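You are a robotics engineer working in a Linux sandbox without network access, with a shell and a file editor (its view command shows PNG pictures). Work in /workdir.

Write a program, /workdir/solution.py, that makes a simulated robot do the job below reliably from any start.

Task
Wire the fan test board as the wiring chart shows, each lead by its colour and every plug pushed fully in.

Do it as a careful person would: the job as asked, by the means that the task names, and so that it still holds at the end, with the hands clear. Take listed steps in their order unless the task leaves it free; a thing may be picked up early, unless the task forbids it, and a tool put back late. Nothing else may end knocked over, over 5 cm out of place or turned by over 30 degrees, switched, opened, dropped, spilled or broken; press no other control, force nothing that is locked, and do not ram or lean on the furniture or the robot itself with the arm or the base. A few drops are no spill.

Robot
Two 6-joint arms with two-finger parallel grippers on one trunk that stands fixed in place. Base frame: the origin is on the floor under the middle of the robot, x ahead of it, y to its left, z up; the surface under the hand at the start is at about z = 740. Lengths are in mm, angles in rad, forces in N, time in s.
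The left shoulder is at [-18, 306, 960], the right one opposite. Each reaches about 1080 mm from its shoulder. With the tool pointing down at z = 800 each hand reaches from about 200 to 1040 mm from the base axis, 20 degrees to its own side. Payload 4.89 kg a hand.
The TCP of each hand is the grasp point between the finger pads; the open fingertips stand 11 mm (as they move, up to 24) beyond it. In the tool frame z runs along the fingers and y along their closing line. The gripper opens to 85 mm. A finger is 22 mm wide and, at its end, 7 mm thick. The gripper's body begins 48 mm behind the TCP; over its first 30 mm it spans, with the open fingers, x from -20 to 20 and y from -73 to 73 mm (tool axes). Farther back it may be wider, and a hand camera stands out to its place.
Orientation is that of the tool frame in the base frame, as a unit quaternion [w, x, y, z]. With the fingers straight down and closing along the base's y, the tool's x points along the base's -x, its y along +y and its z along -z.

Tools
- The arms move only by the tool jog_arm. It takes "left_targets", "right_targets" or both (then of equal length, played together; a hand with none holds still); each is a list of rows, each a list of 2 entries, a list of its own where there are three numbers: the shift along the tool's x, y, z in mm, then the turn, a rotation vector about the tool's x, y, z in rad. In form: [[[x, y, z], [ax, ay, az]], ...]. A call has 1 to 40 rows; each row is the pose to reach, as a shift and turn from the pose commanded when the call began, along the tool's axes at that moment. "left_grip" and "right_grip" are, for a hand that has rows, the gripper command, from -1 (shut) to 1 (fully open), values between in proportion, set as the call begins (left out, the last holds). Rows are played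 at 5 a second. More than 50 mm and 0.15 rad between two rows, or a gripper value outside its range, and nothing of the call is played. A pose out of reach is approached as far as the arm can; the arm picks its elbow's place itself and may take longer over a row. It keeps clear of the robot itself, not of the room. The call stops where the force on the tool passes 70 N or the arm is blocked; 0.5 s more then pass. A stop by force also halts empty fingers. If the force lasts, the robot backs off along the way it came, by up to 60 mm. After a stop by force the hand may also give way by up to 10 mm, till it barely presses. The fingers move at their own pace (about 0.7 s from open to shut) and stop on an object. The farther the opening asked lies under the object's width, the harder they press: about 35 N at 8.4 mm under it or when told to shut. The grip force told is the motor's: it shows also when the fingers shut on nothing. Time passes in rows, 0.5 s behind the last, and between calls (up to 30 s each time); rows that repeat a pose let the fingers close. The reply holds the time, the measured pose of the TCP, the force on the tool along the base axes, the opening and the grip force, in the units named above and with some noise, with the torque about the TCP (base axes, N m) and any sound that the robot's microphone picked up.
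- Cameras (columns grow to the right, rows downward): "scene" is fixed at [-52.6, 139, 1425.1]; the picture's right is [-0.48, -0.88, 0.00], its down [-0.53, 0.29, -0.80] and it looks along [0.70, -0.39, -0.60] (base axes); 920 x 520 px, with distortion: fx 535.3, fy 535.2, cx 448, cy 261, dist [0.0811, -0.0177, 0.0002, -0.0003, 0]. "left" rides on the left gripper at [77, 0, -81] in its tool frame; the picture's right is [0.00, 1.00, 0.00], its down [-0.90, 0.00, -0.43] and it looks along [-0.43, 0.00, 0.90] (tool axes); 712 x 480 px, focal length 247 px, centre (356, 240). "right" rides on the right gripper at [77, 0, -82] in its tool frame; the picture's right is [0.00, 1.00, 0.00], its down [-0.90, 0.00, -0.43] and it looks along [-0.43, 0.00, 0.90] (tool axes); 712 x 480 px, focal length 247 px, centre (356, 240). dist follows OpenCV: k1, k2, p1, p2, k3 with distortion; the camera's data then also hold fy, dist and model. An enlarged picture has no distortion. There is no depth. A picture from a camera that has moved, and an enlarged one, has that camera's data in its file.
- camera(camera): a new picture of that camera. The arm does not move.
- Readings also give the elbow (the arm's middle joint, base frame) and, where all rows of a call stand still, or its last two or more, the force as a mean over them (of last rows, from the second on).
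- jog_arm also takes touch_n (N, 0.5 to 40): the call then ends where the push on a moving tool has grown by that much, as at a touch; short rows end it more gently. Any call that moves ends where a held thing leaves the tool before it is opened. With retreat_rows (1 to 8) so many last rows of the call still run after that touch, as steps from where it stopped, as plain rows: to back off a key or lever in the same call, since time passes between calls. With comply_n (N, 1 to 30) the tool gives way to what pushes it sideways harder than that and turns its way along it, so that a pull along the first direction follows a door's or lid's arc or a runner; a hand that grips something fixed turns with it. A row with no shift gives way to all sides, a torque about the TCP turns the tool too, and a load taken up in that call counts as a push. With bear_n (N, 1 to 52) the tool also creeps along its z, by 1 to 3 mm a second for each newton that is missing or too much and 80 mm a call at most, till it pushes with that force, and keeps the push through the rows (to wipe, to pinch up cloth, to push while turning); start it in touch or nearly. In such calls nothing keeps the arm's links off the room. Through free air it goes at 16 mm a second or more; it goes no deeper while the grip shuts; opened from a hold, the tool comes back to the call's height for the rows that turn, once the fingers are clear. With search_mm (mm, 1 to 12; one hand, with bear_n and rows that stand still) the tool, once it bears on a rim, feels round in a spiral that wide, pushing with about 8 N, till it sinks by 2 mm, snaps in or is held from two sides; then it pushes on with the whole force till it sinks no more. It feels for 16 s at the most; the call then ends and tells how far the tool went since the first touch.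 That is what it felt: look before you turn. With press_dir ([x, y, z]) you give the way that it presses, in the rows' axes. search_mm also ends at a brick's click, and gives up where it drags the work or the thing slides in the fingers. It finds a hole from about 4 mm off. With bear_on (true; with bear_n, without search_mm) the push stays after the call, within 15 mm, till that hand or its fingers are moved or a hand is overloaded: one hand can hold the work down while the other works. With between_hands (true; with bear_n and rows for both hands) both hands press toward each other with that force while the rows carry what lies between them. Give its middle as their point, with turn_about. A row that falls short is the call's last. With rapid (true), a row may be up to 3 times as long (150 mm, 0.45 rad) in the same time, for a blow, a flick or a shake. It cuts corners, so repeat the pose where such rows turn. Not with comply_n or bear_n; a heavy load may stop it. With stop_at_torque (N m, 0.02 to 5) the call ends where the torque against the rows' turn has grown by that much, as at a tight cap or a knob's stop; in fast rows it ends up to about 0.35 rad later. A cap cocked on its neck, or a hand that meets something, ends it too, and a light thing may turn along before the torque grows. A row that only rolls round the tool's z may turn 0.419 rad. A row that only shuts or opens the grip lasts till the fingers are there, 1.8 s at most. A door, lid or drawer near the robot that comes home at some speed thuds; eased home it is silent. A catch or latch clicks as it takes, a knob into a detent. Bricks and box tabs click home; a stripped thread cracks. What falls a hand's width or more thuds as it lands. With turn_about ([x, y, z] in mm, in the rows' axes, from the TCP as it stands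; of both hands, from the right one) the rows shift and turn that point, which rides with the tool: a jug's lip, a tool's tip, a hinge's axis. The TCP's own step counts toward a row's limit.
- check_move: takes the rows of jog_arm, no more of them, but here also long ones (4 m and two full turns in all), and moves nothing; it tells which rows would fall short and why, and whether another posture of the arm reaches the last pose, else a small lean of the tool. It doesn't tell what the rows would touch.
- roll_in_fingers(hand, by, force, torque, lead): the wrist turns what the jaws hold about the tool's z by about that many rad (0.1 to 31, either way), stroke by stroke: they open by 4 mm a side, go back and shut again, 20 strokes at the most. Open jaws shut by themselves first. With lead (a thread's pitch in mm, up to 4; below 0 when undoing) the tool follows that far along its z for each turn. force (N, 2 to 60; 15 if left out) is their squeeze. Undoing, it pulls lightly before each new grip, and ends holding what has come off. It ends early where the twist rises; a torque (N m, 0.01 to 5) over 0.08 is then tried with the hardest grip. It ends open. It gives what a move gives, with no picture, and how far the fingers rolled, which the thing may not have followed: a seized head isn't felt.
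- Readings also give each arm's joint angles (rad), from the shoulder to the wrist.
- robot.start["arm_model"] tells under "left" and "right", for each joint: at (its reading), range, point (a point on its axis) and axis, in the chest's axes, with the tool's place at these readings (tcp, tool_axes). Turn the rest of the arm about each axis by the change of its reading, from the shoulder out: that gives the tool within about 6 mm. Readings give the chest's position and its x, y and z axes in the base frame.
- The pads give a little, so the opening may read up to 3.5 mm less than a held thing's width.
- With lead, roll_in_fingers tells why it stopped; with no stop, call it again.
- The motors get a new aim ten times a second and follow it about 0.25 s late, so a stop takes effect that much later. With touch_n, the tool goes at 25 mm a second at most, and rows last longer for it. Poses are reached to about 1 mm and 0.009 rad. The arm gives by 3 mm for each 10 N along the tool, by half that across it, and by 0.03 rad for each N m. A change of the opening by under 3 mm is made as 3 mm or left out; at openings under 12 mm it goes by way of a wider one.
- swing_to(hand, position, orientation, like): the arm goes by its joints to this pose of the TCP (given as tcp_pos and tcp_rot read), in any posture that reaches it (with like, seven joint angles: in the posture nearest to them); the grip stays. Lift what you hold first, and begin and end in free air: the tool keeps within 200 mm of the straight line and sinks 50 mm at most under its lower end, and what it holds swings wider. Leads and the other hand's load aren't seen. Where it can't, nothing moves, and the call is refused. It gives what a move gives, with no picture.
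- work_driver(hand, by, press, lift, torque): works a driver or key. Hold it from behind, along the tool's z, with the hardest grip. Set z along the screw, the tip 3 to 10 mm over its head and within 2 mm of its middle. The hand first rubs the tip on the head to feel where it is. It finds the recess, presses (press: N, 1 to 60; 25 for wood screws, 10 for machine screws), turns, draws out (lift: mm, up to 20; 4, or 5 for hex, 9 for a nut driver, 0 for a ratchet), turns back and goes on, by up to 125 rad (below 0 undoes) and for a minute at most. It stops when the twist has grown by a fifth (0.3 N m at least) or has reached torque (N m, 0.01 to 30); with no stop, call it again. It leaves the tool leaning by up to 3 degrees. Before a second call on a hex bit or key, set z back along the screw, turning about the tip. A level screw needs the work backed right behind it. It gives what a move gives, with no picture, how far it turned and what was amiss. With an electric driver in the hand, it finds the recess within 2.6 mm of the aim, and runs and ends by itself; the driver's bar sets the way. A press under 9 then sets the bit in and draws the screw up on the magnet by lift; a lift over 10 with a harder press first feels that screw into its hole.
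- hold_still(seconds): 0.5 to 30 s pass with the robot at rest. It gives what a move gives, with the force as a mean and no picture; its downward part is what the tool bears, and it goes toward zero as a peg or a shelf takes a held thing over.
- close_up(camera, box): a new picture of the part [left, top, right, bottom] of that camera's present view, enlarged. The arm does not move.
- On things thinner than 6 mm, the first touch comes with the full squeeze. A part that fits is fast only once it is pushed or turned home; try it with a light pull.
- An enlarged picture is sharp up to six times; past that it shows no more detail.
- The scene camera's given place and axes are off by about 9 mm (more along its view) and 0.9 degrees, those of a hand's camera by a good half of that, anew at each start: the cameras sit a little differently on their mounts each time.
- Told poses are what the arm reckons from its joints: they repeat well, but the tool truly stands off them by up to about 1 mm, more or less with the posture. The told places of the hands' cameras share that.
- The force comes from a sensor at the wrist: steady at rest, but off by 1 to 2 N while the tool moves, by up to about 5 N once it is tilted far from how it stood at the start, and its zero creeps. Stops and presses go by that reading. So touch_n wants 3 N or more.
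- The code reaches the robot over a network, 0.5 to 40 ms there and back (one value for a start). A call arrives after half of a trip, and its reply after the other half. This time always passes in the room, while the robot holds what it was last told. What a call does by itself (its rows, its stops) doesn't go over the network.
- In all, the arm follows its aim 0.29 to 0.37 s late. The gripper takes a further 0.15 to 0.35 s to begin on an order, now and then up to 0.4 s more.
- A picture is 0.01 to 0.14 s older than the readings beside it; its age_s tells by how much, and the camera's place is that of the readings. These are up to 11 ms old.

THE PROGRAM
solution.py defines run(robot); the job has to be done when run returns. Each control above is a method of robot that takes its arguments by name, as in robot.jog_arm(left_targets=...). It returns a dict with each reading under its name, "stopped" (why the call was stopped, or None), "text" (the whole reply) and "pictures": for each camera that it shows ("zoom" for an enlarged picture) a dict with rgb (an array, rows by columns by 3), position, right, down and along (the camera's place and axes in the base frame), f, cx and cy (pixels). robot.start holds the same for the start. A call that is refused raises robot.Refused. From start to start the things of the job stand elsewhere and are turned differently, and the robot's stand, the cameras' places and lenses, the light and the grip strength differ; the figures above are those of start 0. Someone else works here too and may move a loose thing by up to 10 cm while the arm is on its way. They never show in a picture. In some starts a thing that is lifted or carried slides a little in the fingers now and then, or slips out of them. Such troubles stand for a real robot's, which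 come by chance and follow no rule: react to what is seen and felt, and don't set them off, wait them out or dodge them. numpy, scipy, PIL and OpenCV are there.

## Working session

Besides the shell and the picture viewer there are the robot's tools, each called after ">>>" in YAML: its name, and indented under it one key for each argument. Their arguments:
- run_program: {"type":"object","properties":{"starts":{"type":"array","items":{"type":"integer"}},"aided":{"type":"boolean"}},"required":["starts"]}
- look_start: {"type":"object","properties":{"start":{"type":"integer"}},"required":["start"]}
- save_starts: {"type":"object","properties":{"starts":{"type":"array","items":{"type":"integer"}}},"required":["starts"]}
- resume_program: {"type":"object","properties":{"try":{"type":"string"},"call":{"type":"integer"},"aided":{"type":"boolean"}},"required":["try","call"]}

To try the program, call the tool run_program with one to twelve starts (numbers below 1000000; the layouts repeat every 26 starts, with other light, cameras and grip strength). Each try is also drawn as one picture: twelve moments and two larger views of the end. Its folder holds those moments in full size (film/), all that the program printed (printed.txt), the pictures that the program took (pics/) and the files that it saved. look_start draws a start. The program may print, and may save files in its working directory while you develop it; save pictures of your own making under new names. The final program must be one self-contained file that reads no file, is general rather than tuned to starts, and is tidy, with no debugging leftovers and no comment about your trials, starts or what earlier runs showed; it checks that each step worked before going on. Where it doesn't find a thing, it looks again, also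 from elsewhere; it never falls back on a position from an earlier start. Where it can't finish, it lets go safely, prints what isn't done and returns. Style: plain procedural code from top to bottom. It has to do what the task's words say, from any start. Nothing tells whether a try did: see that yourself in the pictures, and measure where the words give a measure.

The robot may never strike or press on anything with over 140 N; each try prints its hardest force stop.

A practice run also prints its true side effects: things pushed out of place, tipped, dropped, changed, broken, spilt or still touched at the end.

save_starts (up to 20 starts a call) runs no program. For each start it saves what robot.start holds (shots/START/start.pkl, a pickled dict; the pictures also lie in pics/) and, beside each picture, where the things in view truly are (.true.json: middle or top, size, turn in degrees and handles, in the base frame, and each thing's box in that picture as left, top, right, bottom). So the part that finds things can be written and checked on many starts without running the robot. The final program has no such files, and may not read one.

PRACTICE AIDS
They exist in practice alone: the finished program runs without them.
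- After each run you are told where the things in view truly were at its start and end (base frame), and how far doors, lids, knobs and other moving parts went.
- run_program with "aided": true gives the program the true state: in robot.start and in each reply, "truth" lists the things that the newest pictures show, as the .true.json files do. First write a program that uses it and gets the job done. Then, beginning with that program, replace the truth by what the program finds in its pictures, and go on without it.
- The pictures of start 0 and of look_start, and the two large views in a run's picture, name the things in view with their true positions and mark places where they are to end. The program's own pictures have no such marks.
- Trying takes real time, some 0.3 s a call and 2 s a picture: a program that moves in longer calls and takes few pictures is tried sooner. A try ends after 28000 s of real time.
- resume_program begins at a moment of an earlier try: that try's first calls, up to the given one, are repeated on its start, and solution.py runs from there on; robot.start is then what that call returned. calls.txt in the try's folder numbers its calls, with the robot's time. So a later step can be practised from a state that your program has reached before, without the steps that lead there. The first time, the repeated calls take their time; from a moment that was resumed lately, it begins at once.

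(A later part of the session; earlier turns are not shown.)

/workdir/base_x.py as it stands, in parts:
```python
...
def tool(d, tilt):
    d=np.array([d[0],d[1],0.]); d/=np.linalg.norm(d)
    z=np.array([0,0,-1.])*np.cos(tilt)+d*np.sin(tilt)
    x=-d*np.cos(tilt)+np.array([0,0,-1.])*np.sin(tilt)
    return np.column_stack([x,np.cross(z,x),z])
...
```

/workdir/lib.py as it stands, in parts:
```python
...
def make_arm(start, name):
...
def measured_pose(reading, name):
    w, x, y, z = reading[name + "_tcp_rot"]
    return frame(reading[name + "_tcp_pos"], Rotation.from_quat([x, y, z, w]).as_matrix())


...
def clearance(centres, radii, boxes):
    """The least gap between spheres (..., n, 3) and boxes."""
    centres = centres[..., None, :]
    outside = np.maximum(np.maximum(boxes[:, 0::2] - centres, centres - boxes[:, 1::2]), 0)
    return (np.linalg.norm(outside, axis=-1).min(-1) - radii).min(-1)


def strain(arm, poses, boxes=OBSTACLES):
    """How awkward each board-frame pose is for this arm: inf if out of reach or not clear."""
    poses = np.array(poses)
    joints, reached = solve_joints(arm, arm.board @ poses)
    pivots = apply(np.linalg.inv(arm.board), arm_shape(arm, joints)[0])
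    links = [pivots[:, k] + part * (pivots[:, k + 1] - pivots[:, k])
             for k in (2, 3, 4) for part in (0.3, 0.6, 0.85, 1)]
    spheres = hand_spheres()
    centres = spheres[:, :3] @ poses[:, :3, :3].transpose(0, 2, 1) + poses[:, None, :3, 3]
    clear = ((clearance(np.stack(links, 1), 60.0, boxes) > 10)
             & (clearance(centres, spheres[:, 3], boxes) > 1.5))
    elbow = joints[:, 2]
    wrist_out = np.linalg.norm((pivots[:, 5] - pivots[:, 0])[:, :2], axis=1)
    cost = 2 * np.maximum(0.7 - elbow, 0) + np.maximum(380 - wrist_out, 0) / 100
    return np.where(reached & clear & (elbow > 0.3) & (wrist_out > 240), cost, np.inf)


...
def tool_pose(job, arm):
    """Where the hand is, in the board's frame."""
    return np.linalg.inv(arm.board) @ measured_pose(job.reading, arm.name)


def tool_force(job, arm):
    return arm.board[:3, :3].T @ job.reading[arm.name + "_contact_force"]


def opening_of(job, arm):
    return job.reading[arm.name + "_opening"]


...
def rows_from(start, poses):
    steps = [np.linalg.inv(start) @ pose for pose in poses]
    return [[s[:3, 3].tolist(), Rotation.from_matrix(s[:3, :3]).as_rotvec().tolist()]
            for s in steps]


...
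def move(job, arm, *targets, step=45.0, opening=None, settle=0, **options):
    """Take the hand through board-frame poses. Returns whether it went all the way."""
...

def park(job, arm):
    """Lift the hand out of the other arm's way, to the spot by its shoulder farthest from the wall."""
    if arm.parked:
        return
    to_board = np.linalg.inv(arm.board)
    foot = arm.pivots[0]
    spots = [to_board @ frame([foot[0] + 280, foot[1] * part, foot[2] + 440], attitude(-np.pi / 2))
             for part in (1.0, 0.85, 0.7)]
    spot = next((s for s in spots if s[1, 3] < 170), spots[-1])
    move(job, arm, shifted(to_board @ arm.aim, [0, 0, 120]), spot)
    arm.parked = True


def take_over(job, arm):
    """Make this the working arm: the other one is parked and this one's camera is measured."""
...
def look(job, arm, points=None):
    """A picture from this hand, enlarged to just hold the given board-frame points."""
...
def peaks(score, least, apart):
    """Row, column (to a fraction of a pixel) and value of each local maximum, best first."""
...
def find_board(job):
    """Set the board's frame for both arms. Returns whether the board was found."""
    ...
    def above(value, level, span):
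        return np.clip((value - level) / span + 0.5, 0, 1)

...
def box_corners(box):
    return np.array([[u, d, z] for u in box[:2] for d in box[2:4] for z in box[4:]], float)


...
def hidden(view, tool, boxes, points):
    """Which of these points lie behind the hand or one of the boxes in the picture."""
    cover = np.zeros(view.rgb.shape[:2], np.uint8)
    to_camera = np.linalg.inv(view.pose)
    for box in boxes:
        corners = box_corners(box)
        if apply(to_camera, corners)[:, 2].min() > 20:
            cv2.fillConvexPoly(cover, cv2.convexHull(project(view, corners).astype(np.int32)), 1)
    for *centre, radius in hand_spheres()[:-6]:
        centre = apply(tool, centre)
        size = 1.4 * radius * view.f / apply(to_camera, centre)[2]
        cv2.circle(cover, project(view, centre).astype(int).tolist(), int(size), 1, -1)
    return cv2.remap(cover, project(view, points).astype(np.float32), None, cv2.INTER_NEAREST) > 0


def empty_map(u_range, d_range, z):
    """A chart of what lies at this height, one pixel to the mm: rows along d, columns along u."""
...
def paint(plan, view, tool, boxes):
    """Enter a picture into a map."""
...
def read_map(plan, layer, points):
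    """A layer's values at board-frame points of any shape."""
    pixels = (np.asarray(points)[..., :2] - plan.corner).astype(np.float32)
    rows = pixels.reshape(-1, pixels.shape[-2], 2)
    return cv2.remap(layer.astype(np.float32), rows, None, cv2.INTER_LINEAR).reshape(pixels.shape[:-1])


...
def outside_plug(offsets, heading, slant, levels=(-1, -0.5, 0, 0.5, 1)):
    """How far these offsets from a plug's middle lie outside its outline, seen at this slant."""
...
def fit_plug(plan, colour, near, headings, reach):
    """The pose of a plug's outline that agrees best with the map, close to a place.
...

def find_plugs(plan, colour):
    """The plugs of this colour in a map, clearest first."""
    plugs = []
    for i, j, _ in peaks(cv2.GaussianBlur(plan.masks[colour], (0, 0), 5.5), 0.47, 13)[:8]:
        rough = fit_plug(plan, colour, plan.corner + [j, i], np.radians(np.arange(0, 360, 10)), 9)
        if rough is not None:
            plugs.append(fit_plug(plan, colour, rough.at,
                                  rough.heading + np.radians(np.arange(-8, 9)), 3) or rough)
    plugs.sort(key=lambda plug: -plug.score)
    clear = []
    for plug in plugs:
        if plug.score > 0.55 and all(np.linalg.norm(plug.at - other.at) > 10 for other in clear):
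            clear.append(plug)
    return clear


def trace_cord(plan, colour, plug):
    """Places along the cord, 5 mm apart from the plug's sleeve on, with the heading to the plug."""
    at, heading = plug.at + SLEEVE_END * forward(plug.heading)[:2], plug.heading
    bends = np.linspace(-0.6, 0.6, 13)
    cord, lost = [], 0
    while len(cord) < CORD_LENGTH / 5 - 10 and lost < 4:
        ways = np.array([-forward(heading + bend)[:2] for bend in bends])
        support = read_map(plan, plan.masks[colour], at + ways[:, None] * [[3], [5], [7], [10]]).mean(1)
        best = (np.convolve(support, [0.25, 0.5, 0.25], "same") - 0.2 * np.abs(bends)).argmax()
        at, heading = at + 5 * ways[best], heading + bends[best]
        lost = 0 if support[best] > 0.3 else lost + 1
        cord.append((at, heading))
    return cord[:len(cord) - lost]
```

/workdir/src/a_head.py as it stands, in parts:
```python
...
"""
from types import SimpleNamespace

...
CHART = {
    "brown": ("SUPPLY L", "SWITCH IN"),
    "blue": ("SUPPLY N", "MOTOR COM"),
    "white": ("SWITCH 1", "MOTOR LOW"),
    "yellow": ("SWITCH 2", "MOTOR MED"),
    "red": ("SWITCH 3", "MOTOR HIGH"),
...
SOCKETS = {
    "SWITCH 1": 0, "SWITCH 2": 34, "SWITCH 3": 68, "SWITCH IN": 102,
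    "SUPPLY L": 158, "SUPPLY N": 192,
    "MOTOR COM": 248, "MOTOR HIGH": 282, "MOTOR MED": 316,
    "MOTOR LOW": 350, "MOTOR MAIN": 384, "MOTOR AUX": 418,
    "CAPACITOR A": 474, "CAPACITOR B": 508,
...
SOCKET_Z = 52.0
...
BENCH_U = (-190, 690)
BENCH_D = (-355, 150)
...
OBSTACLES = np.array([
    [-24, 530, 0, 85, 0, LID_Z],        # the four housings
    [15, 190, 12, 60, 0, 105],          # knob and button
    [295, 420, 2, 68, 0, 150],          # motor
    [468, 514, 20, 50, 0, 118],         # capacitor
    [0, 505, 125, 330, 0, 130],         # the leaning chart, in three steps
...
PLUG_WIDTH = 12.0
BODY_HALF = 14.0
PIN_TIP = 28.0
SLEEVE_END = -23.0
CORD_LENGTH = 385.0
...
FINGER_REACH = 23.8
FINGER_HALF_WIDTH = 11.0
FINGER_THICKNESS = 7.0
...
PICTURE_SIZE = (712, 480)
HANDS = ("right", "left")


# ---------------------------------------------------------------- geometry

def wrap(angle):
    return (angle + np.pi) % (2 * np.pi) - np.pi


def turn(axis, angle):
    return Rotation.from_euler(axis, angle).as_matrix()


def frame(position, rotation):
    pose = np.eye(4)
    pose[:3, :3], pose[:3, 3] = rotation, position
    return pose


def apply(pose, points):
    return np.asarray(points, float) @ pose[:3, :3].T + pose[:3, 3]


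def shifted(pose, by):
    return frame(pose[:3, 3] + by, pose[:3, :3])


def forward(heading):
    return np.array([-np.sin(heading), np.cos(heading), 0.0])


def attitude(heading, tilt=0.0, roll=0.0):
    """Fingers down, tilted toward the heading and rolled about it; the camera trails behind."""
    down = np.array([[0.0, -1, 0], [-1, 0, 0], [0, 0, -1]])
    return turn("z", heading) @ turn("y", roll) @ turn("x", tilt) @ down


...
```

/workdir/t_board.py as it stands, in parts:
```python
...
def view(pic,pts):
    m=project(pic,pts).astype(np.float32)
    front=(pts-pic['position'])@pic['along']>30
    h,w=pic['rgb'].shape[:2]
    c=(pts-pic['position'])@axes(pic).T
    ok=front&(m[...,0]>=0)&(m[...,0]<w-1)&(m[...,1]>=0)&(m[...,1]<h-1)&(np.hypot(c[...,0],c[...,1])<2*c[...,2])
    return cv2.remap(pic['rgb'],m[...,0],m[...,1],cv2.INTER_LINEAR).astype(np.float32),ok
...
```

View /workdir/v/m.png

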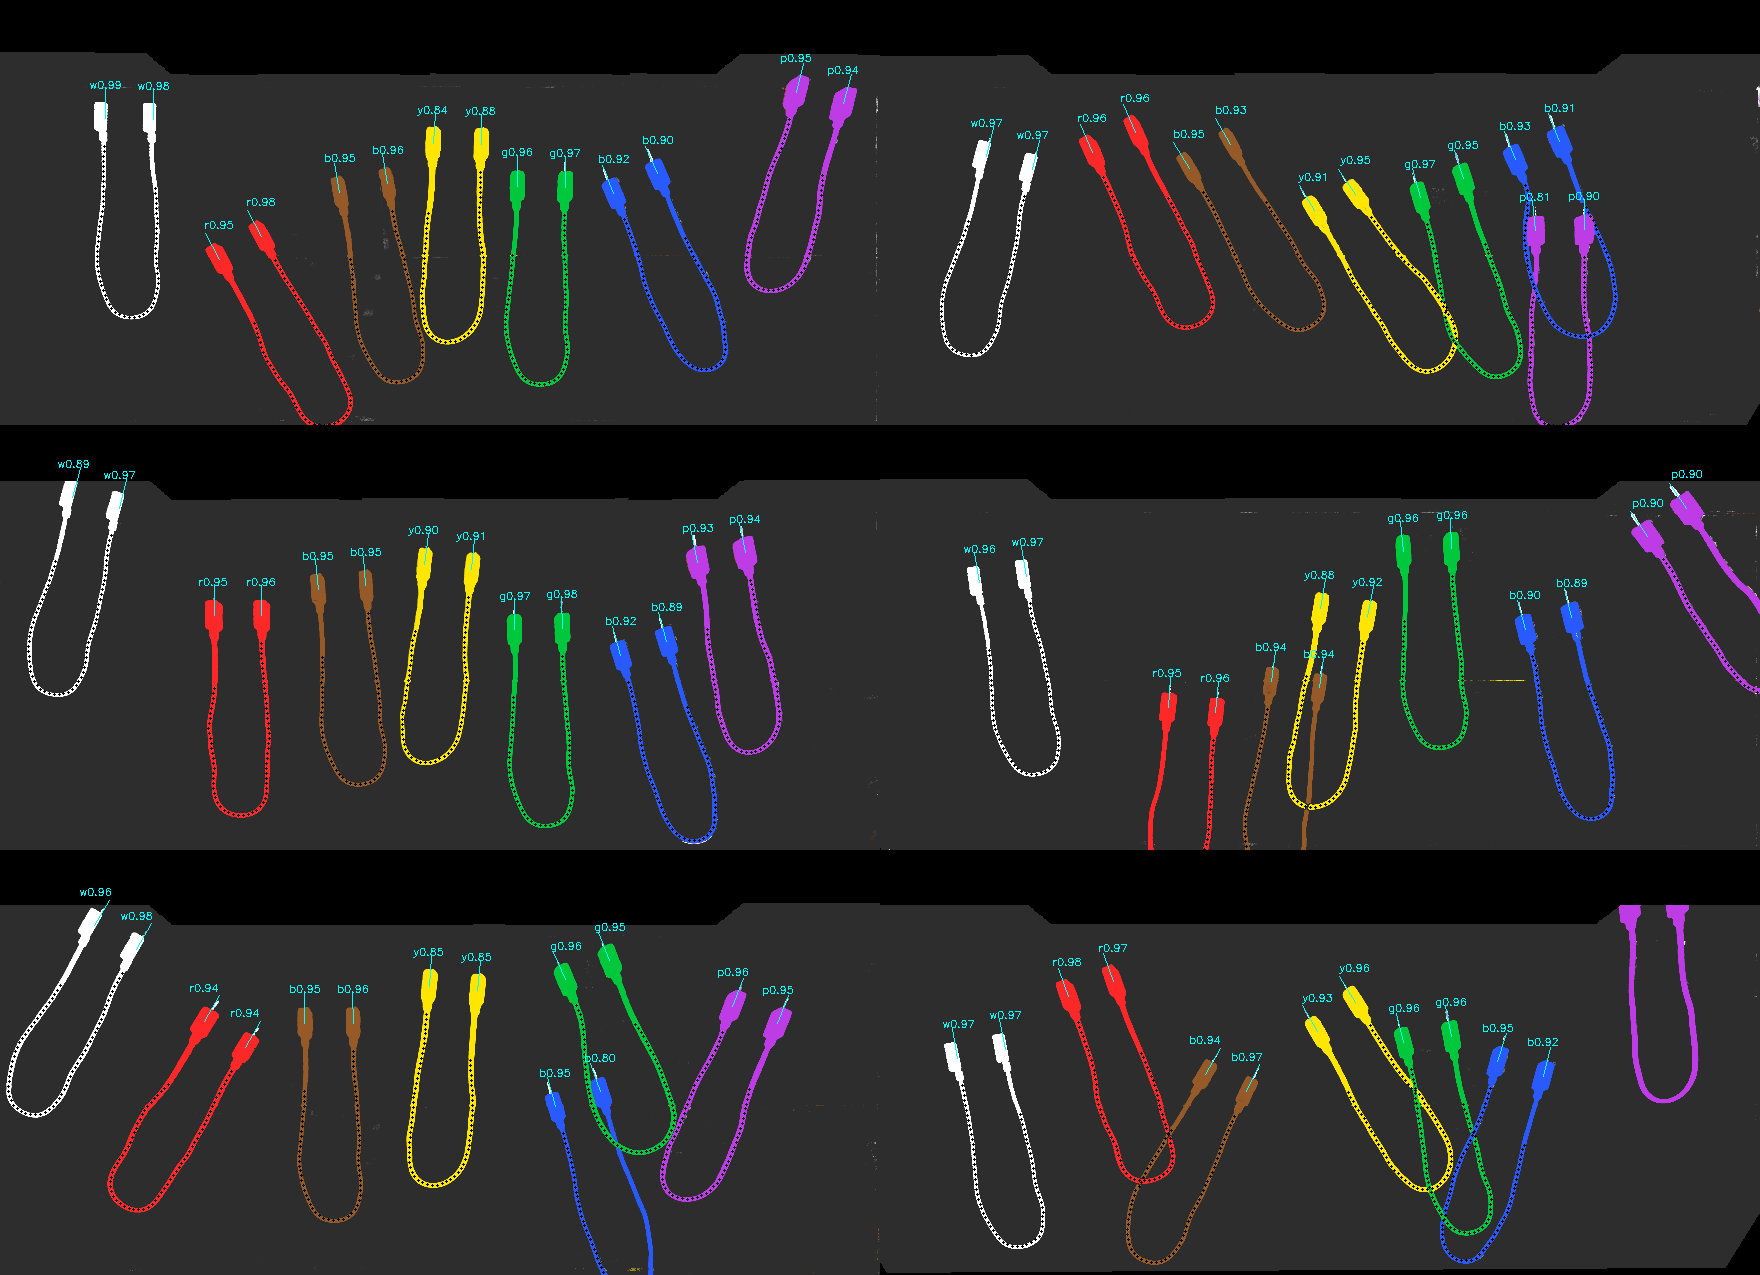

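```bash
cd /workdir && python - <<'E'
p='src/d_see.py'; s=open(p).read()
a=s.index('def find_plugs'); b=s.index('def trace_cord')
s=s[:a]+s[b:]+'''def find_plugs(plan, colour):
    """The plugs of this colour that lie in a map with their cord behind them, clearest first."""
    fits = []
    for i, j, _ in peaks(cv2.GaussianBlur(plan.masks[colour], (0, 0), 5.5), 0.45, 13)[:8]:
        rough = fit_plug(plan, colour, plan.corner + [j, i], np.radians(np.arange(0, 360, 10)), 9)
        for flip in (0, np.pi) if rough else ():
            fit = fit_plug(plan, colour, rough.at, rough.heading + flip + np.radians(np.arange(-8, 9)), 5)
            if fit and fit.score > 0.55 and len(trace_cord(plan, colour, fit)) >= 5:
                fits.append(fit)
                break
    plugs = []
    for fit in sorted(fits, key=lambda fit: -fit.score):
        if all(np.linalg.norm(fit.at - plug.at) > 10 for plug in plugs):
            plugs.append(fit)
    return plugs


def in_the_way(job):
    """The board's parts and the seated plugs, as boxes."""
    return np.array([*OBSTACLES, *map(plug_box, job.seated)], float)


def overlook(job, arm, target, height, headings=(0, 0.8, -0.8, 1.5, -1.5), tilts=(0, -0.3, 0.3)):
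    """Bring the camera to this height, as nearly over the target as the arm allows."""
    steps = (0, 40, -40, 90, -90, 150, -150, 230, -230)
    options = []
    for heading, tilt in product(headings, tilts):
        rotation = attitude(heading, tilt)
        for du, dd in product(steps, steps):
            eye = np.array([target[0] + du, target[1] + dd, height])
            x, y, z = (rotation @ arm.mount[:3, :3]).T @ (target - eye)
            if abs(x) < 0.8 * z and -0.65 * z < y < -0.1 * z:
                pose = frame(eye - rotation @ arm.mount[:3, 3], rotation)
                options.append(option(np.hypot(du, dd) / 100 + 0.4 * abs(heading) + abs(tilt), [pose]))
    choice = confirmed(job, arm, feasible(job, arm, options))
    if choice:
        rise = max(140 - tool_pose(job, arm)[2, 3], 0)
        move(job, arm, shifted(tool_pose(job, arm), [0, 0, rise]), *choice.poses, opening=22, settle=1)


def scan(job, arm, plan, u_range, d_range, boxes):
    """Take an enlarged picture of this part of a map and enter it."""
    corners = [[u, d, plan.points[0, 0, 2]] for u in u_range for d in d_range]
    paint(plan, look(job, arm, corners), tool_pose(job, arm), boxes)


def survey(job):
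    """Map the whole bench afresh from high above."""
    overlook(job, job.arm, np.array([250, -235, 0.0]), 400, [0], [0])
    job.bench = empty_map(BENCH_U, BENCH_D, PLUG_WIDTH / 2)
    for half in ((BENCH_U[0], 270), (230, BENCH_U[1])):
        scan(job, job.arm, job.bench, half, (BENCH_D[0], 70), in_the_way(job))


def look_closer(job, at, reach=95):
    """Map a part of the bench again from right above it."""
    overlook(job, job.arm, np.array([*at, 0.0]), 270)
    scan(job, job.arm, job.bench, (at[0] - reach, at[0] + reach), (at[1] - reach, at[1] + reach),
         in_the_way(job))


'''
s=s.replace('''    for box in boxes:
        corners = box_corners(box)
        if apply(to_camera, corners)[:, 2].min() > 20:
''','''    for box in boxes:
        corners = box_corners(box)
        if apply(to_camera, corners)[:, 2].min() > 20 and box[0] > BENCH_U[0]:
''')
open(p,'w').write(s)

p='src/a_head.py'; s=open(p).read()
s=s.replace('from types import','from itertools import permutations, product\nfrom types import')
open(p,'w').write(s)

p='src/b_arm.py'; s=open(p).read()
s=s.replace('''    clear = ((clearance(np.stack(links, 1), 60.0, boxes) > 10)
             & (clearance(centres, spheres[:, 3], boxes) > 1.5))
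''','''    links = np.stack(links, 1)
    over_bench = (centres[..., 2] - spheres[:, 3])[:, spheres[:, 2] < -30].min(1)
    clear = ((clearance(links, 60.0, boxes) > 10) & (links[..., 2].min(1) > 80)
             & (clearance(centres, spheres[:, 3], boxes) > 1.5) & (over_bench > 16))
''')
s=s.replace('''def park(job, arm):''','''def option(cost, poses, **details):
    """A way of doing something: what it costs and the poses that the hand must take."""
    return SimpleNamespace(cost=cost, poses=poses, **details)


def feasible(job, arm, options):
    """The options that this arm can carry out, easiest first."""
    if not options:
        return []
    poses = np.concatenate([choice.poses for choice in options])
    strains = np.concatenate([strain(arm, poses[k:k + 500], in_the_way(job))
                              for k in range(0, len(poses), 500)])
    starts = np.cumsum([0] + [len(choice.poses) for choice in options[:-1]])
    costs = np.maximum.reduceat(strains, starts) + [choice.cost for choice in options]
    return [SimpleNamespace(**{**vars(options[k]), "cost": costs[k], "arm": arm})
            for k in np.argsort(costs, kind="stable") if np.isfinite(costs[k])]


def confirmed(job, arm, options):
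    """The first of these options whose poses the robot too says that it can reach."""
    for choice in options[:12]:
        rows = rows_from(arm.aim, choice.poses)
        if "every row is in reach" in job.robot.check_move(**{arm.name + "_targets": rows})["text"]:
            return choice
    return None


def park(job, arm):''')
open(p,'w').write(s)
E
cat > src/e_act.py <<'E'
# ---------------------------------------------------------------- taking hold

def hand_at(corner, heading, tilt, height):
    """The pose that has the fingers' lowest corner over this place, at this height."""
    rotation = attitude(heading, tilt)
    lowest = [np.copysign(FINGER_HALF_WIDTH, tilt), 0, FINGER_REACH]
    return frame(np.array([*corner, height]) - rotation @ lowest, rotation)


def footprint(pose, opening):
    """Places on the bench that the open fingers come down on, or have between them."""
    half = opening / 2 + FINGER_THICKNESS + 1
    x, y = np.meshgrid(np.arange(-13, 14.0), np.arange(-half, half + 0.1))
    end = apply(pose, np.stack([x, y, np.full_like(x, FINGER_REACH)], -1))
    return (end - pose[:3, 2] * np.maximum(8 - end[..., 2:], 0) / -pose[2, 2])[..., :2]


def backed_off(pose, by):
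    return shifted(pose, -by * pose[:3, 2])


def come_down(job, arm, pose, opening):
    """Lower the open fingers to a pose by the bench. Returns whether nothing was under them."""
    if not move(job, arm, shifted(pose, [0, 0, 90]), backed_off(pose, 35), opening=opening, settle=1):
        return False
    if move(job, arm, pose, step=5, touch_n=3.5):
        return True
    here = tool_pose(job, arm)
    move(job, arm, shifted(here, [0, 0, 1]))
    return here[2, 3] - pose[2, 3] < 4.5


def shut(job, arm):
    """Shut the fingers. Returns the width of what they hold."""
    move(job, arm, opening=0, settle=3)
    return opening_of(job, arm)


def let_go(job, arm, opening=20):
    """Open the fingers a little and draw the hand back along them."""
    move(job, arm, opening=opening, settle=2)
    move(job, arm, backed_off(tool_pose(job, arm), 60), step=25)


def set_down(job, arm, pose):
    """Lower what the hand holds to the bench at this pose, and leave it there."""
    if move(job, arm, shifted(pose, [0, 0, 25]), step=10, touch_n=PULL_LIMIT):
        move(job, arm, shifted(pose, [0, 0, 2]), step=5, touch_n=3.5)
    let_go(job, arm)


# ---------------------------------------------------------------- plugging in

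def plug_clutter(plan, colour, plug, pose, opening):
    """The area of other leads, in square mm, that the fingers would catch along with this plug."""
    places = footprint(pose, opening)
    others = np.max([mask for name, mask in plan.masks.items() if name != colour], 0)
    apart = outside_plug(places - plug.at, plug.heading, plug.slant) > 2.5
    return (read_map(plan, others, places) + apart * read_map(plan, plan.masks[colour], places)).sum()


def carry_poses(grip, tip, socket, tilt, roll):
    """The hand's way from the grip to just before the socket, given the pin's tip in the tool."""
    u = SOCKETS[socket]
    start = apply(grip, tip)
    rotation = attitude(0, tilt, roll)
    out = min(-75 - grip[1, 3], 0)
    tips = [[u + np.clip(start[0] - u, -40, 40), -40, CARRY_Z], [u, -8, CARRY_Z - 4], [u, -6, SOCKET_Z]]
    return [shifted(grip, [0, 0, 18]), shifted(grip, [0, out, CARRY_Z - start[2]]),
            *(frame(place - rotation @ tip, rotation) for place in tips)]


def tip_in_tool(grip, plug):
    """Where the pin's tip is in the tool's frame once the fingers have centred the plug."""
    tip = [*(plug.at + PIN_TIP * forward(plug.heading)[:2]), PLUG_WIDTH / 2]
    return apply(np.linalg.inv(grip), tip) * [1, 0, 1]


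def grip_options(plug, socket, clutter):
    """Ways to take this plug to this socket; clutter(pose, opening) rates the fingers' place."""
    options = []
    for tilt, back, opening in product((0.35, 0.22, 0.5), (13.5, 17, 11), (24, 18)):
        grip = hand_at(plug.at - back * forward(plug.heading)[:2], plug.heading, tilt, 1.0)
        caught = clutter(grip, opening)
        for roll in (0, 0.15, -0.15, 0.3, -0.3) if caught < 20 else ():
            way = carry_poses(grip, tip_in_tool(grip, plug), socket, tilt, roll)
            cost = caught / 20 + abs(tilt - 0.35) + abs(back - 13.5) / 20 + 0.2 * (opening < 24) + abs(roll)
            poses = [backed_off(grip, 35), grip, *way[1:], shifted(way[-1], [0, 20, 0])]
            options.append(option(cost, poses, plug=plug, socket=socket, grip=grip, tilt=tilt,
                                  roll=roll, opening=opening))
    return options


def push_home(job, arm):
    """Press the held plug into the socket before it. Returns whether it snapped in."""
    job.snapped = False
    start = tool_pose(job, arm)
    move(job, arm, shifted(start, [0, 24, 0]), step=3, touch_n=4)
    for force in (28, 45):
        way = tool_pose(job, arm)[1, :3]
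        move(job, arm, settle=9, bear_n=force, search_mm=5, press_dir=way.tolist())
        arm.aim = measured_pose(job.reading, arm.name)
        if job.snapped or tool_pose(job, arm)[1, 3] - start[1, 3] < 10:
            break
    return job.snapped


def plug_in(job, arm, choice):
    """Pick a plug up and push it into its socket. Returns whether it is seated."""
    if not come_down(job, arm, choice.grip, choice.opening) or abs(shut(job, arm) - PLUG_WIDTH) > 1.5:
        let_go(job, arm, choice.opening)
        return False
    grip = tool_pose(job, arm)
    way = carry_poses(grip, tip_in_tool(grip, choice.plug), choice.socket, choice.tilt, choice.roll)
    if move(job, arm, *way, step=10, touch_n=PULL_LIMIT):
        if push_home(job, arm):
            let_go(job, arm)
            return True
        move(job, arm, way[-1], way[-2], step=5)
    if opening_of(job, arm) > 2:
        move(job, arm, way[1], step=10, touch_n=PULL_LIMIT)
        set_down(job, arm, grip)
    else:
        let_go(job, arm)
    return False


# ---------------------------------------------------------------- towing a plug by its cord

def pinch_options(job, colour, plug):
    """Ways to pinch the plug's cord where it lies on the bench."""
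    plan = job.bench
    cord = trace_cord(plan, colour, plug)
    own = np.zeros(plan.known.shape, np.uint8)
    others = np.max([mask for name, mask in plan.masks.items() if name != colour], 0)
    seats = [[SOCKETS[socket], -37] for socket in CHART[colour] if socket in job.seated]
    options = []
    for k in range(2, len(cord) - 2, 2):
        at, heading = cord[k]
        if any(np.linalg.norm(at - seat) < 90 for seat in seats):
            break
        stretch = np.array([place for place, _ in cord[max(k - 6, 0):k + 7]]) - plan.corner
        own = cv2.polylines(own * 0, [stretch.round().astype(np.int32)], False, 1, 10)
        clutter = np.maximum(others, plan.masks[colour] * (1 - own))
        at = at - 4 * np.array([read_map(plan, plan.slant[..., n], [at])[0] for n in (0, 1)])
        for flip, skew, tilt in product((0, np.pi), (0, 0.6, -0.6), (0.1, 0.4, -0.4, -0.7, -0.95)):
            way = heading + flip + skew
            corner = at - np.sign(tilt) * (2 + 8 * (abs(tilt) < 0.2)) * forward(way)[:2]
            pose = hand_at(corner, way, tilt, -1.0)
            opening = 24 if skew else 18
            caught = read_map(plan, clutter, footprint(pose, opening)).sum()
            cost = caught / 15 + k / 25 + 0.6 * abs(tilt) + abs(skew) + 0.1 * (flip > 0)
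            options.append(option(cost, [backed_off(pose, 35), pose], at=at, heading=heading,
                                  length=5 * (k + 1) - SLEEVE_END, opening=opening))
    return options


def tow_options(job, colour, plug, pinch, sockets):
    """Places to draw the pinched cord to, so that the plug ends where it can be picked up."""
    plan = job.bench
    others = np.max([mask for name, mask in plan.masks.items() if name != colour], 0)
    room = cv2.distanceTransform((others < 0.5).astype(np.uint8), cv2.DIST_L2, 3)
    seats = [[SOCKETS[socket], -37] for socket in CHART[colour] if socket in job.seated]
    spots = []
    for distance, heading in product((45, 75, 110, 150, 200), np.arange(-2.1, 2.2, 0.35)):
        ahead = forward(heading)[:2]
        spot = plug.at - distance * ahead
        end = spot - pinch.length * ahead
        on_bench = all(-150 < u < 650 and -335 < d < -80 for u, d in (spot, end))
        slack = all(np.linalg.norm(end - seat) < CORD_LENGTH - pinch.length for seat in seats)
        if on_bench and slack:
            crowded = max(32 - read_map(plan, room, [spot])[0], 0)
            grips = [hand_at(spot + shift * ahead, heading, 0.35, 1.0) for shift in (-30, 20)]
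            spots.append(option(distance / 200 + crowded / 10 + 0.3 * abs(heading), grips,
                                end=end, heading=heading))
    options = []
    for arm in job.arms:
        if not any(reaches_socket(job, arm, socket) for socket in sockets):
            continue
        for spot in feasible(job, arm, spots):
            for part in (1, 0.5, 0):
                spin = turn("z", part * wrap(spot.heading - pinch.heading))
                moved = frame([*spot.end, 0] - spin @ [*pinch.at, 0], spin) @ pinch.poses[1]
                options.append(option(spot.cost + 0.4 * (1 - part), [shifted(moved, [0, 0, 20]), moved]))
    return options


def reaches_socket(job, arm, socket):
    tip = apply(np.linalg.inv(hand_at([0, -13.5], 0, 0.35, 1.0)), [0, PIN_TIP, PLUG_WIDTH / 2])
    rotations = [attitude(0, 0.35, roll) for roll in (0, 0.3, -0.3)]
    poses = [frame([SOCKETS[socket], 14, SOCKET_Z] - rotation @ tip, rotation) for rotation in rotations]
    return np.isfinite(strain(arm, poses)).any()


def tow(job, arm, colour, plug, sockets):
    """Draw a plug by its cord to a free spot within reach. Returns whether it was drawn."""
    for pinch in feasible(job, arm, pinch_options(job, colour, plug))[:60:4]:
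        haul = feasible(job, arm, tow_options(job, colour, plug, pinch, sockets))[:1]
        if haul and confirmed(job, arm, [option(0, pinch.poses + haul[0].poses)]):
            break
    else:
        return False
    if not come_down(job, arm, pinch.poses[1], pinch.opening) or not 0.3 < shut(job, arm) < 8:
        let_go(job, arm)
        return False
    over, end = haul[0].poses
    drawn = move(job, arm, shifted(tool_pose(job, arm), [0, 0, 18]), over, step=10, touch_n=PULL_LIMIT)
    here = tool_pose(job, arm)
    move(job, arm, shifted(here, [0, 0, end[2, 3] + 4 - here[2, 3]]), step=5, touch_n=3.5)
    let_go(job, arm)
    return drawn


E
cat > src/f_run.py <<'E'
# ---------------------------------------------------------------- the job

def open_sockets(job, colour):
    return sorted((socket for socket in CHART[colour] if socket not in job.seated), key=SOCKETS.get)


def loose_plugs(job, colour):
    """The lead's loose plugs. If any is missing from the map, the bench is searched more closely."""
    wanted = len(open_sockets(job, colour))
    for at in ((-100, -40), (610, -40), (100, -130), (400, -130), (0, -260), (250, -260), (520, -260)):
        if len(find_plugs(job.bench, colour)) >= wanted:
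            break
        look_closer(job, at, 150)
    return find_plugs(job.bench, colour)[:2]


def plugging_options(job, colour, plugs):
    """Ways to bring one of these plugs to an open socket, the two ends uncrossed if possible."""
    sockets = open_sockets(job, colour)
    options = []
    for rank, plug in enumerate(sorted(plugs, key=lambda plug: plug.at[0])):
        for socket in sockets:
            crossed = len(plugs) == len(sockets) and socket != sockets[rank]
            extra = 1.5 * crossed + np.hypot(plug.at[0] - SOCKETS[socket], plug.at[1]) / 400
            for choice in grip_options(plug, socket, partial(plug_clutter, job.bench, colour, plug)):
                choice.cost += extra
                options.append(choice)
    return options


def easiest(job, options):
    """The easiest option for either arm; changing arms counts against it."""
    found = [choice for arm in job.arms for choice in feasible(job, arm, options)[:1]]
    return min(found, key=lambda choice: choice.cost + 1.2 * (choice.arm is not job.arm), default=None)


def seen_closer(job, colour, plug, at):
    """Look at a place from right above, and find the plug again. None if it has gone."""
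    look_closer(job, at)
    return next((found for found in find_plugs(job.bench, colour)
                 if np.linalg.norm(found.at - plug.at) < 25), None)


def advance(job, colour):
    """Seat one plug of this lead, or else draw one to where it can be picked up."""
    plugs = loose_plugs(job, colour)
    choice = easiest(job, plugging_options(job, colour, plugs))
    if choice:
        take_over(job, choice.arm)
        plug = seen_closer(job, colour, choice.plug, choice.plug.at - 25 * forward(choice.plug.heading)[:2])
        if plug is None:
            return
        options = grip_options(plug, choice.socket, partial(plug_clutter, job.bench, colour, plug))
        choice = confirmed(job, job.arm, feasible(job, job.arm, options))
        if choice:
            if plug_in(job, job.arm, choice):
                job.seated.add(choice.socket)
            return
        plugs = [plug]
    pinches = [(easiest(job, pinch_options(job, colour, plug)), plug) for plug in plugs]
    pinch, plug = min((pair for pair in pinches if pair[0]), key=lambda pair: pair[0].cost,
                      default=(None, None))
    if pinch:
        take_over(job, pinch.arm)
        plug = seen_closer(job, colour, plug, (plug.at + 3 * pinch.at) / 4)
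        if plug:
            tow(job, job.arm, colour, plug, open_sockets(job, colour))


def inspect(job):
    """Look down on the row. Returns, for each socket, the fit of a plug of its colour or None."""
    plan = empty_map((-70, 580), (-130, 30), SOCKET_Z)
    fits = {}
    for first, last in ((-20, 175), (175, 365), (365, 530)):
        overlook(job, job.arm, np.array([(first + last) / 2, -50, SOCKET_Z]), 330, [0], [0])
        scan(job, job.arm, plan, (first - 30, last + 30), (-110, 10), OBSTACLES)
        for colour, sockets in CHART.items():
            for socket in sockets:
                if first < SOCKETS[socket] < last:
                    seat = np.array([SOCKETS[socket], -BODY_HALF - 4])
                    fits[socket] = fit_plug(plan, colour, seat, [0.0], 11)
    return fits


def run(robot):
    job = SimpleNamespace(robot=robot, reading=robot.start, snapped=False, arm=None, seated=set(),
                          bench=None, arms=[make_arm(robot.start, name) for name in HANDS])
    if not find_board(job):
        print("Not done: the test board was not found, so no lead is wired.")
        return
    for colour in ("brown", "blue", "purple", "green", "red", "yellow", "white"):
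        for _ in range(7):
            if open_sockets(job, colour):
                survey(job)
                advance(job, colour)
    inspect(job)
    print("open:", [socket for socket in SOCKETS if socket not in job.seated], job.reading["time_s"])
E
python - <<'E'
p='/workdir/src/a_head.py'; s=open(p).read()
s=s.replace('from itertools','from functools import partial\nfrom itertools')
s=s.replace('''HANDS = ("right", "left")
''','''HANDS = ("right", "left")

CARRY_Z = 78.0      # a carried plug passes over the seated ones
PULL_LIMIT = 9.0    # N; a cord that pulls harder than this is caught on something
''')
open(p,'w').write(s)
E
cat > src/z_dbg.py <<'E'


# ======== DEBUG ========
import pickle as _pk, time as _tm, traceback as _tb
_log=open('log.txt','w'); _J={}; _n=[0]
def _L(*a):
    j=_J.get('job'); print('%6.1f'%(j.reading['time_s'] if j else 0),*a,file=_log,flush=True)
_r=lambda x,k=1: np.round(np.asarray(x,float),k).tolist()
_PAL={'red':(255,40,40),'brown':(150,90,40),'yellow':(255,230,0),'green':(0,200,60),'blue':(40,90,255),'purple':(190,60,230),'white':(255,255,255)}
def _pl(p): return None if p is None else '(%.1f %.1f h%d s%.2f)'%(*p.at,np.degrees(p.heading),p.score)
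def _wrap(name,before=None,after=None):
    f=globals()[name]
    def g(*a,**k):
        if before: before(*a,**k)
        r=f(*a,**k)
        if after: after(r,*a,**k)
        return r
    globals()[name]=g
def _mv(r,job,arm,*t,**k):
    _J['job']=job
    if ('touch_n' in k or 'bear_n' in k or not r or k.get('opening')==0):
        T=tool_pose(job,arm); txt=job.reading['text']
        extra=[l for l in txt.split('\n') if not l.startswith(('left_','right_','time_s','chest','right joints','left joints'))]
        _L('   mv',arm.name[0],'ok' if r else 'STOP',{a:b for a,b in k.items() if a in('touch_n','bear_n','opening')},'at',_r(T[:3,3]),'to',_r(t[-1][:3,3]) if t else '', 'F',_r(tool_force(job,arm)),'op',opening_of(job,arm),' | '.join(extra)[:230])
_wrap('move',after=_mv)
def _pt(r,plan,view,tool,boxes):
    _n[0]+=1
    cv2.imwrite('w%03d.jpg'%_n[0],view.rgb[...,::-1],[1,97])
    v=SimpleNamespace(**vars(view)); v.rgb=None
    _pk.dump((vars(v),tool,boxes,plan.points[0,0,2]),open('w%03d.pkl'%_n[0],'wb'))
_wrap('paint',after=_pt)
_wrap('survey',after=lambda r,job:_L('survey w',_n[0]-1,_n[0]))
_wrap('look_closer',after=lambda r,job,at,*a:_L(' closer',_r(at,0),'w',_n[0]))
_wrap('advance',before=lambda job,c:_L('ADVANCE',c))
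_wrap('loose_plugs',after=lambda r,job,c:_L(' plugs',[_pl(p) for p in r]))
_wrap('seen_closer',after=lambda r,*a:_L(' seen',_pl(r)))
_wrap('take_over',after=lambda r,job,arm:_J.get('arm') is arm or (_J.update(arm=arm,job=job),_L('ARM',arm.name,arm.calibrated,_r(arm.board[:3,3]),_r(arm.camera_fix[:3,3]))))
_wrap('plug_in',before=lambda job,arm,c:_L(' plug_in',arm.name,c.socket,'tilt',c.tilt,'roll',c.roll,'open',c.opening,'cost %.2f'%c.cost),after=lambda r,job,arm,c:_L(' SEATED' if r else ' FAILED',c.socket))
_wrap('tow',before=lambda job,arm,c,p,s:_L(' TOW',arm.name,c,_pl(p)),after=lambda r,*a:_L(' towed',r))
_wrap('confirmed',after=lambda r,job,arm,o:(r is None or r is not o[0]) and _L('  unconfirmed',len(o),None if r is None else [x is r for x in o].index(True)))
_tt=tip_in_tool
def _ph0(job,arm): _J['s']=tool_pose(job,arm)
_wrap('push_home',before=_ph0,after=lambda r,job,arm:_L('  push',r,'delta',_r(tool_pose(job,arm)[:3,3]-_J['s'][:3,3])))
_wrap('inspect',after=lambda r,job:_L('INSPECT w',_n[0],{s:f and '%.1f %.1f %.2f'%(f.at[0]-SOCKETS[s],f.at[1]+14,f.score) for s,f in r.items()} if isinstance(r,dict) else r))
_run=run
def run(robot):
    try: _run(robot)
    except Exception:
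        _L(_tb.format_exc()); print(_tb.format_exc()[-600:])
    _L('END cpu',_tm.process_time())
E
cat > build.sh <<'E'
cd /workdir; cat src/[a-f]_*.py > lib.py; if [ "$1" = final ]; then cp lib.py solution.py; else cat lib.py src/z_dbg.py > solution.py; fi; python -c "import lib"
E
sh build.sh
```

```text
(no output)
```

>>> run_program:
  starts: [2,6]

```text
start 2: the program ran to its end; ended at 628 s after 3243 calls; force stops 0; side effects: none; picture: runs/009_start2/film.png
truly, at the start (base frame, mm): brown test lead middle [741.0, -42.0, 743.0]; brown test plug middle [785.0, -154.0, 746.0], turned -170.0 degrees; brown test plug middle [738.0, -163.0, 746.0], turned -170.0 degrees; blue test lead middle [443.0, -53.0, 743.0]; blue test plug middle [512.0, -153.0, 746.0], turned -157.0 degrees; blue test plug middle [468.0, -172.0, 746.0], turned -157.0 degrees; white test lead middle [998.0, -109.0, 743.0]; white test plug middle [1019.0, -228.0, 746.0], turned 179.0 degrees; white test plug middle [971.0, -227.0, 746.0], turned 179.0 degrees; yellow test lead middle [672.0, -84.0, 743.0]; yellow test plug middle [692.0, -203.0, 746.0], turned 178.0 degrees; yellow test plug middle [644.0, -201.0, 746.0], turned 178.0 degrees; red test lead middle [830.0, 6.0, 743.0]; red test plug middle [906.0, -87.0, 746.0], turned -152.0 degrees; red test plug middle [864.0, -110.0, 746.0], turned -152.0 degrees; green test lead middle [586.0, -41.0, 743.0]
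truly, at the end (base frame, mm): brown test lead middle [741.0, -42.0, 743.0]; brown test plug middle [785.0, -154.0, 746.0], turned -170.0 degrees; brown test plug middle [738.0, -163.0, 746.0], turned -170.0 degrees; blue test lead middle [443.0, -53.0, 743.0]; blue test plug middle [512.0, -153.0, 746.0], turned -157.0 degrees; blue test plug middle [468.0, -172.0, 746.0], turned -157.0 degrees; white test lead middle [998.0, -109.0, 743.0]; white test plug middle [1019.0, -228.0, 746.0], turned 179.0 degrees; white test plug middle [971.0, -227.0, 746.0], turned 179.0 degrees; yellow test lead middle [672.0, -84.0, 743.0]; yellow test plug middle [692.0, -203.0, 746.0], turned 178.0 degrees; yellow test plug middle [644.0, -201.0, 746.0], turned 178.0 degrees; red test lead middle [830.0, 6.0, 743.0]; red test plug middle [906.0, -87.0, 746.0], turned -152.0 degrees; red test plug middle [864.0, -110.0, 746.0], turned -152.0 degrees; green test lead middle [586.0, -41.0, 743.0]
open: ['SWITCH 1', 'SWITCH 2', 'SWITCH 3', 'SWITCH IN', 'SUPPLY L', 'SUPPLY N', 'MOTOR COM', 'MOTOR HIGH', 'MOTOR MED', 'MOTOR LOW', 'MOTOR MAIN', 'MOTOR AUX', 'CAPACITOR A', 'CAPACITOR B'] 597.8

start 6: the program ran to its end; ended at 390 s after 2769 calls; force stops 0; side effects: none; picture: runs/009_start6/film.png
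truly, at the start (base frame, mm): brown test lead middle [665.0, 572.0, 743.0]; brown test plug middle [771.0, 512.0, 746.0], turned -131.0 degrees; brown test plug middle [739.0, 476.0, 746.0], turned -131.0 degrees; blue test lead middle [394.0, 380.0, 743.0]; blue test plug middle [510.0, 346.0, 746.0], turned -118.0 degrees; blue test plug middle [488.0, 303.0, 746.0], turned -118.0 degrees; white test lead middle [931.0, 710.0, 743.0]; white test plug middle [1011.0, 619.0, 746.0], turned -150.0 degrees; white test plug middle [969.0, 595.0, 746.0], turned -150.0 degrees; yellow test lead middle [620.0, 496.0, 743.0]; yellow test plug middle [713.0, 420.0, 746.0], turned -141.0 degrees; yellow test plug middle [676.0, 389.0, 746.0], turned -141.0 degrees; red test lead middle [725.0, 672.0, 743.0]; red test plug middle [826.0, 605.0, 746.0], turned -135.0 degrees; red test plug middle [792.0, 571.0, 746.0], turned -135.0 degrees; green test lead middle [501.0, 466.0, 743.0]
truly, at the end (base frame, mm): brown test lead middle [665.0, 572.0, 743.0]; brown test plug middle [771.0, 512.0, 746.0], turned -131.0 degrees; brown test plug middle [739.0, 476.0, 746.0], turned -131.0 degrees; blue test lead middle [394.0, 380.0, 743.0]; blue test plug middle [510.0, 346.0, 746.0], turned -118.0 degrees; blue test plug middle [488.0, 303.0, 746.0], turned -118.0 degrees; white test lead middle [931.0, 710.0, 743.0]; white test plug middle [1011.0, 619.0, 746.0], turned -150.0 degrees; white test plug middle [969.0, 595.0, 746.0], turned -150.0 degrees; yellow test lead middle [620.0, 496.0, 743.0]; yellow test plug middle [713.0, 420.0, 746.0], turned -141.0 degrees; yellow test plug middle [676.0, 389.0, 746.0], turned -141.0 degrees; red test lead middle [725.0, 672.0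, 743.0]; red test plug middle [826.0, 605.0, 746.0], turned -135.0 degrees; red test plug middle [792.0, 571.0, 746.0], turned -135.0 degrees; green test lead middle [501.0, 466.0, 743.0]
open: ['SWITCH 1', 'SWITCH 2', 'SWITCH 3', 'SWITCH IN', 'SUPPLY L', 'SUPPLY N', 'MOTOR COM', 'MOTOR HIGH', 'MOTOR MED', 'MOTOR LOW', 'MOTOR MAIN', 'MOTOR AUX', 'CAPACITOR A', 'CAPACITOR B'] 390.5
```

```bash
cd /workdir && head -12 runs/009_start2/log.txt | cut -c1-200; sed -i 's/rows = rows_from(arm.aim, choice.poses)/rows = rows_from(arm.aim, arm.board @ choice.poses)/' src/b_arm.py; sh build.sh; rm -rf runs/009*; df -h /workdir | tail -1
```

```text
  18.6 ARM right True [934.4, -275.0, 740.4] [-0.1, -5.1, -5.9]
  18.6   unconfirmed 30 None
  18.6 survey w 1 2
  18.6 ADVANCE brown
  18.6   unconfirmed 17 None
  18.6  closer [-100.0, -40.0] w 3
  18.6   unconfirmed 212 None
  18.6  closer [610.0, -40.0] w 4
  18.6   unconfirmed 145 None
  18.6  closer [100.0, -130.0] w 5
  18.6  plugs ['(149.1 -122.6 h9 s0.74)', '(196.7 -114.2 h9 s0.66)']
  18.6   unconfirmed 183 None
/dev/vda        252G  1.9G   80G   3% /
```

>>> run_program:
  starts: [2,6]

```text
start 2: the program ran to its end; ended at 1670 s after 686 calls; force stops 0; side effects: none; picture: runs/010_start2/film.png
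truly, at the start (base frame, mm): brown test lead middle [741.0, -42.0, 743.0]; brown test plug middle [785.0, -154.0, 746.0], turned -170.0 degrees; brown test plug middle [738.0, -163.0, 746.0], turned -170.0 degrees; blue test lead middle [443.0, -53.0, 743.0]; blue test plug middle [512.0, -153.0, 746.0], turned -157.0 degrees; blue test plug middle [468.0, -172.0, 746.0], turned -157.0 degrees; white test lead middle [998.0, -109.0, 743.0]; white test plug middle [1019.0, -228.0, 746.0], turned 179.0 degrees; white test plug middle [971.0, -227.0, 746.0], turned 179.0 degrees; yellow test lead middle [672.0, -84.0, 743.0]; yellow test plug middle [692.0, -203.0, 746.0], turned 178.0 degrees; yellow test plug middle [644.0, -201.0, 746.0], turned 178.0 degrees; red test lead middle [830.0, 6.0, 743.0]; red test plug middle [906.0, -87.0, 746.0], turned -152.0 degrees; red test plug middle [864.0, -110.0, 746.0], turned -152.0 degrees; green test lead middle [586.0, -41.0, 743.0]
truly, at the end (base frame, mm): brown test lead middle [751.0, -136.0, 755.0]; brown test plug middle [845.0, -198.0, 746.0], turned -143.0 degrees; brown test plug middle [776.0, -263.0, 792.0], turned -180.0 degrees; blue test lead middle [748.0, -162.0, 775.0]; blue test plug middle [742.0, -263.0, 792.0], turned 166.0 degrees; blue test plug middle [686.0, -263.0, 792.0], turned 179.0 degrees; white test lead middle [761.0, -209.0, 793.0]; white test plug middle [933.0, -262.0, 792.0], turned -179.0 degrees; white test plug middle [585.0, -263.0, 792.0], turned 178.0 degrees; yellow test lead middle [759.0, -172.0, 783.0]; yellow test plug middle [900.0, -263.0, 792.0], turned -180.0 degrees; yellow test plug middle [618.0, -263.0, 792.0], turned 179.0 degrees; red test lead middle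 [856.0, -145.0, 756.0]; red test plug middle [866.0, -263.0, 792.0], turned -180.0 degrees; red test plug middle [887.0, -252.0, 746.0], turned -153.0 degrees; green test lead middle [596.0, -73.0, 743.0]
open: ['SWITCH IN', 'MOTOR HIGH', 'MOTOR MAIN', 'CAPACITOR B'] 1670.1

start 6: the program ran to its end; ended at 777 s after 464 calls; force stops 0; side effects: none; picture: runs/010_start6/film.png
truly, at the start (base frame, mm): brown test lead middle [665.0, 572.0, 743.0]; brown test plug middle [771.0, 512.0, 746.0], turned -131.0 degrees; brown test plug middle [739.0, 476.0, 746.0], turned -131.0 degrees; blue test lead middle [394.0, 380.0, 743.0]; blue test plug middle [510.0, 346.0, 746.0], turned -118.0 degrees; blue test plug middle [488.0, 303.0, 746.0], turned -118.0 degrees; white test lead middle [931.0, 710.0, 743.0]; white test plug middle [1011.0, 619.0, 746.0], turned -150.0 degrees; white test plug middle [969.0, 595.0, 746.0], turned -150.0 degrees; yellow test lead middle [620.0, 496.0, 743.0]; yellow test plug middle [713.0, 420.0, 746.0], turned -141.0 degrees; yellow test plug middle [676.0, 389.0, 746.0], turned -141.0 degrees; red test lead middle [725.0, 672.0, 743.0]; red test plug middle [826.0, 605.0, 746.0], turned -135.0 degrees; red test plug middle [792.0, 571.0, 746.0], turned -135.0 degrees; green test lead middle [501.0, 466.0, 743.0]
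truly, at the end (base frame, mm): brown test lead middle [751.0, 537.0, 764.0]; brown test plug middle [845.0, 473.0, 792.0], turned -135.0 degrees; brown test plug middle [806.0, 433.0, 792.0], turned -135.0 degrees; blue test lead middle [696.0, 476.0, 765.0]; blue test plug middle [782.0, 409.0, 792.0], turned -135.0 degrees; blue test plug middle [742.0, 370.0, 792.0], turned -136.0 degrees; white test lead middle [667.0, 460.0, 762.0]; white test plug middle [825.0, 549.0, 746.0], turned -69.0 degrees; white test plug middle [670.0, 298.0, 792.0], turned -136.0 degrees; yellow test lead middle [730.0, 483.0, 775.0]; yellow test plug middle [893.0, 521.0, 792.0], turned -135.0 degrees; yellow test plug middle [694.0, 322.0, 792.0], turned -135.0 degrees; red test lead middle [723.0, 497.0, 770.0]; red test plug middle [869.0, 497.0, 792.0], turned -135.0 degrees; red test plug middle [718.0, 346.0, 792.0], turned -135.0 degrees; green test lead middle [523.0, 311.0, 769.0]
open: ['SWITCH 1', 'MOTOR AUX'] 776.6
```

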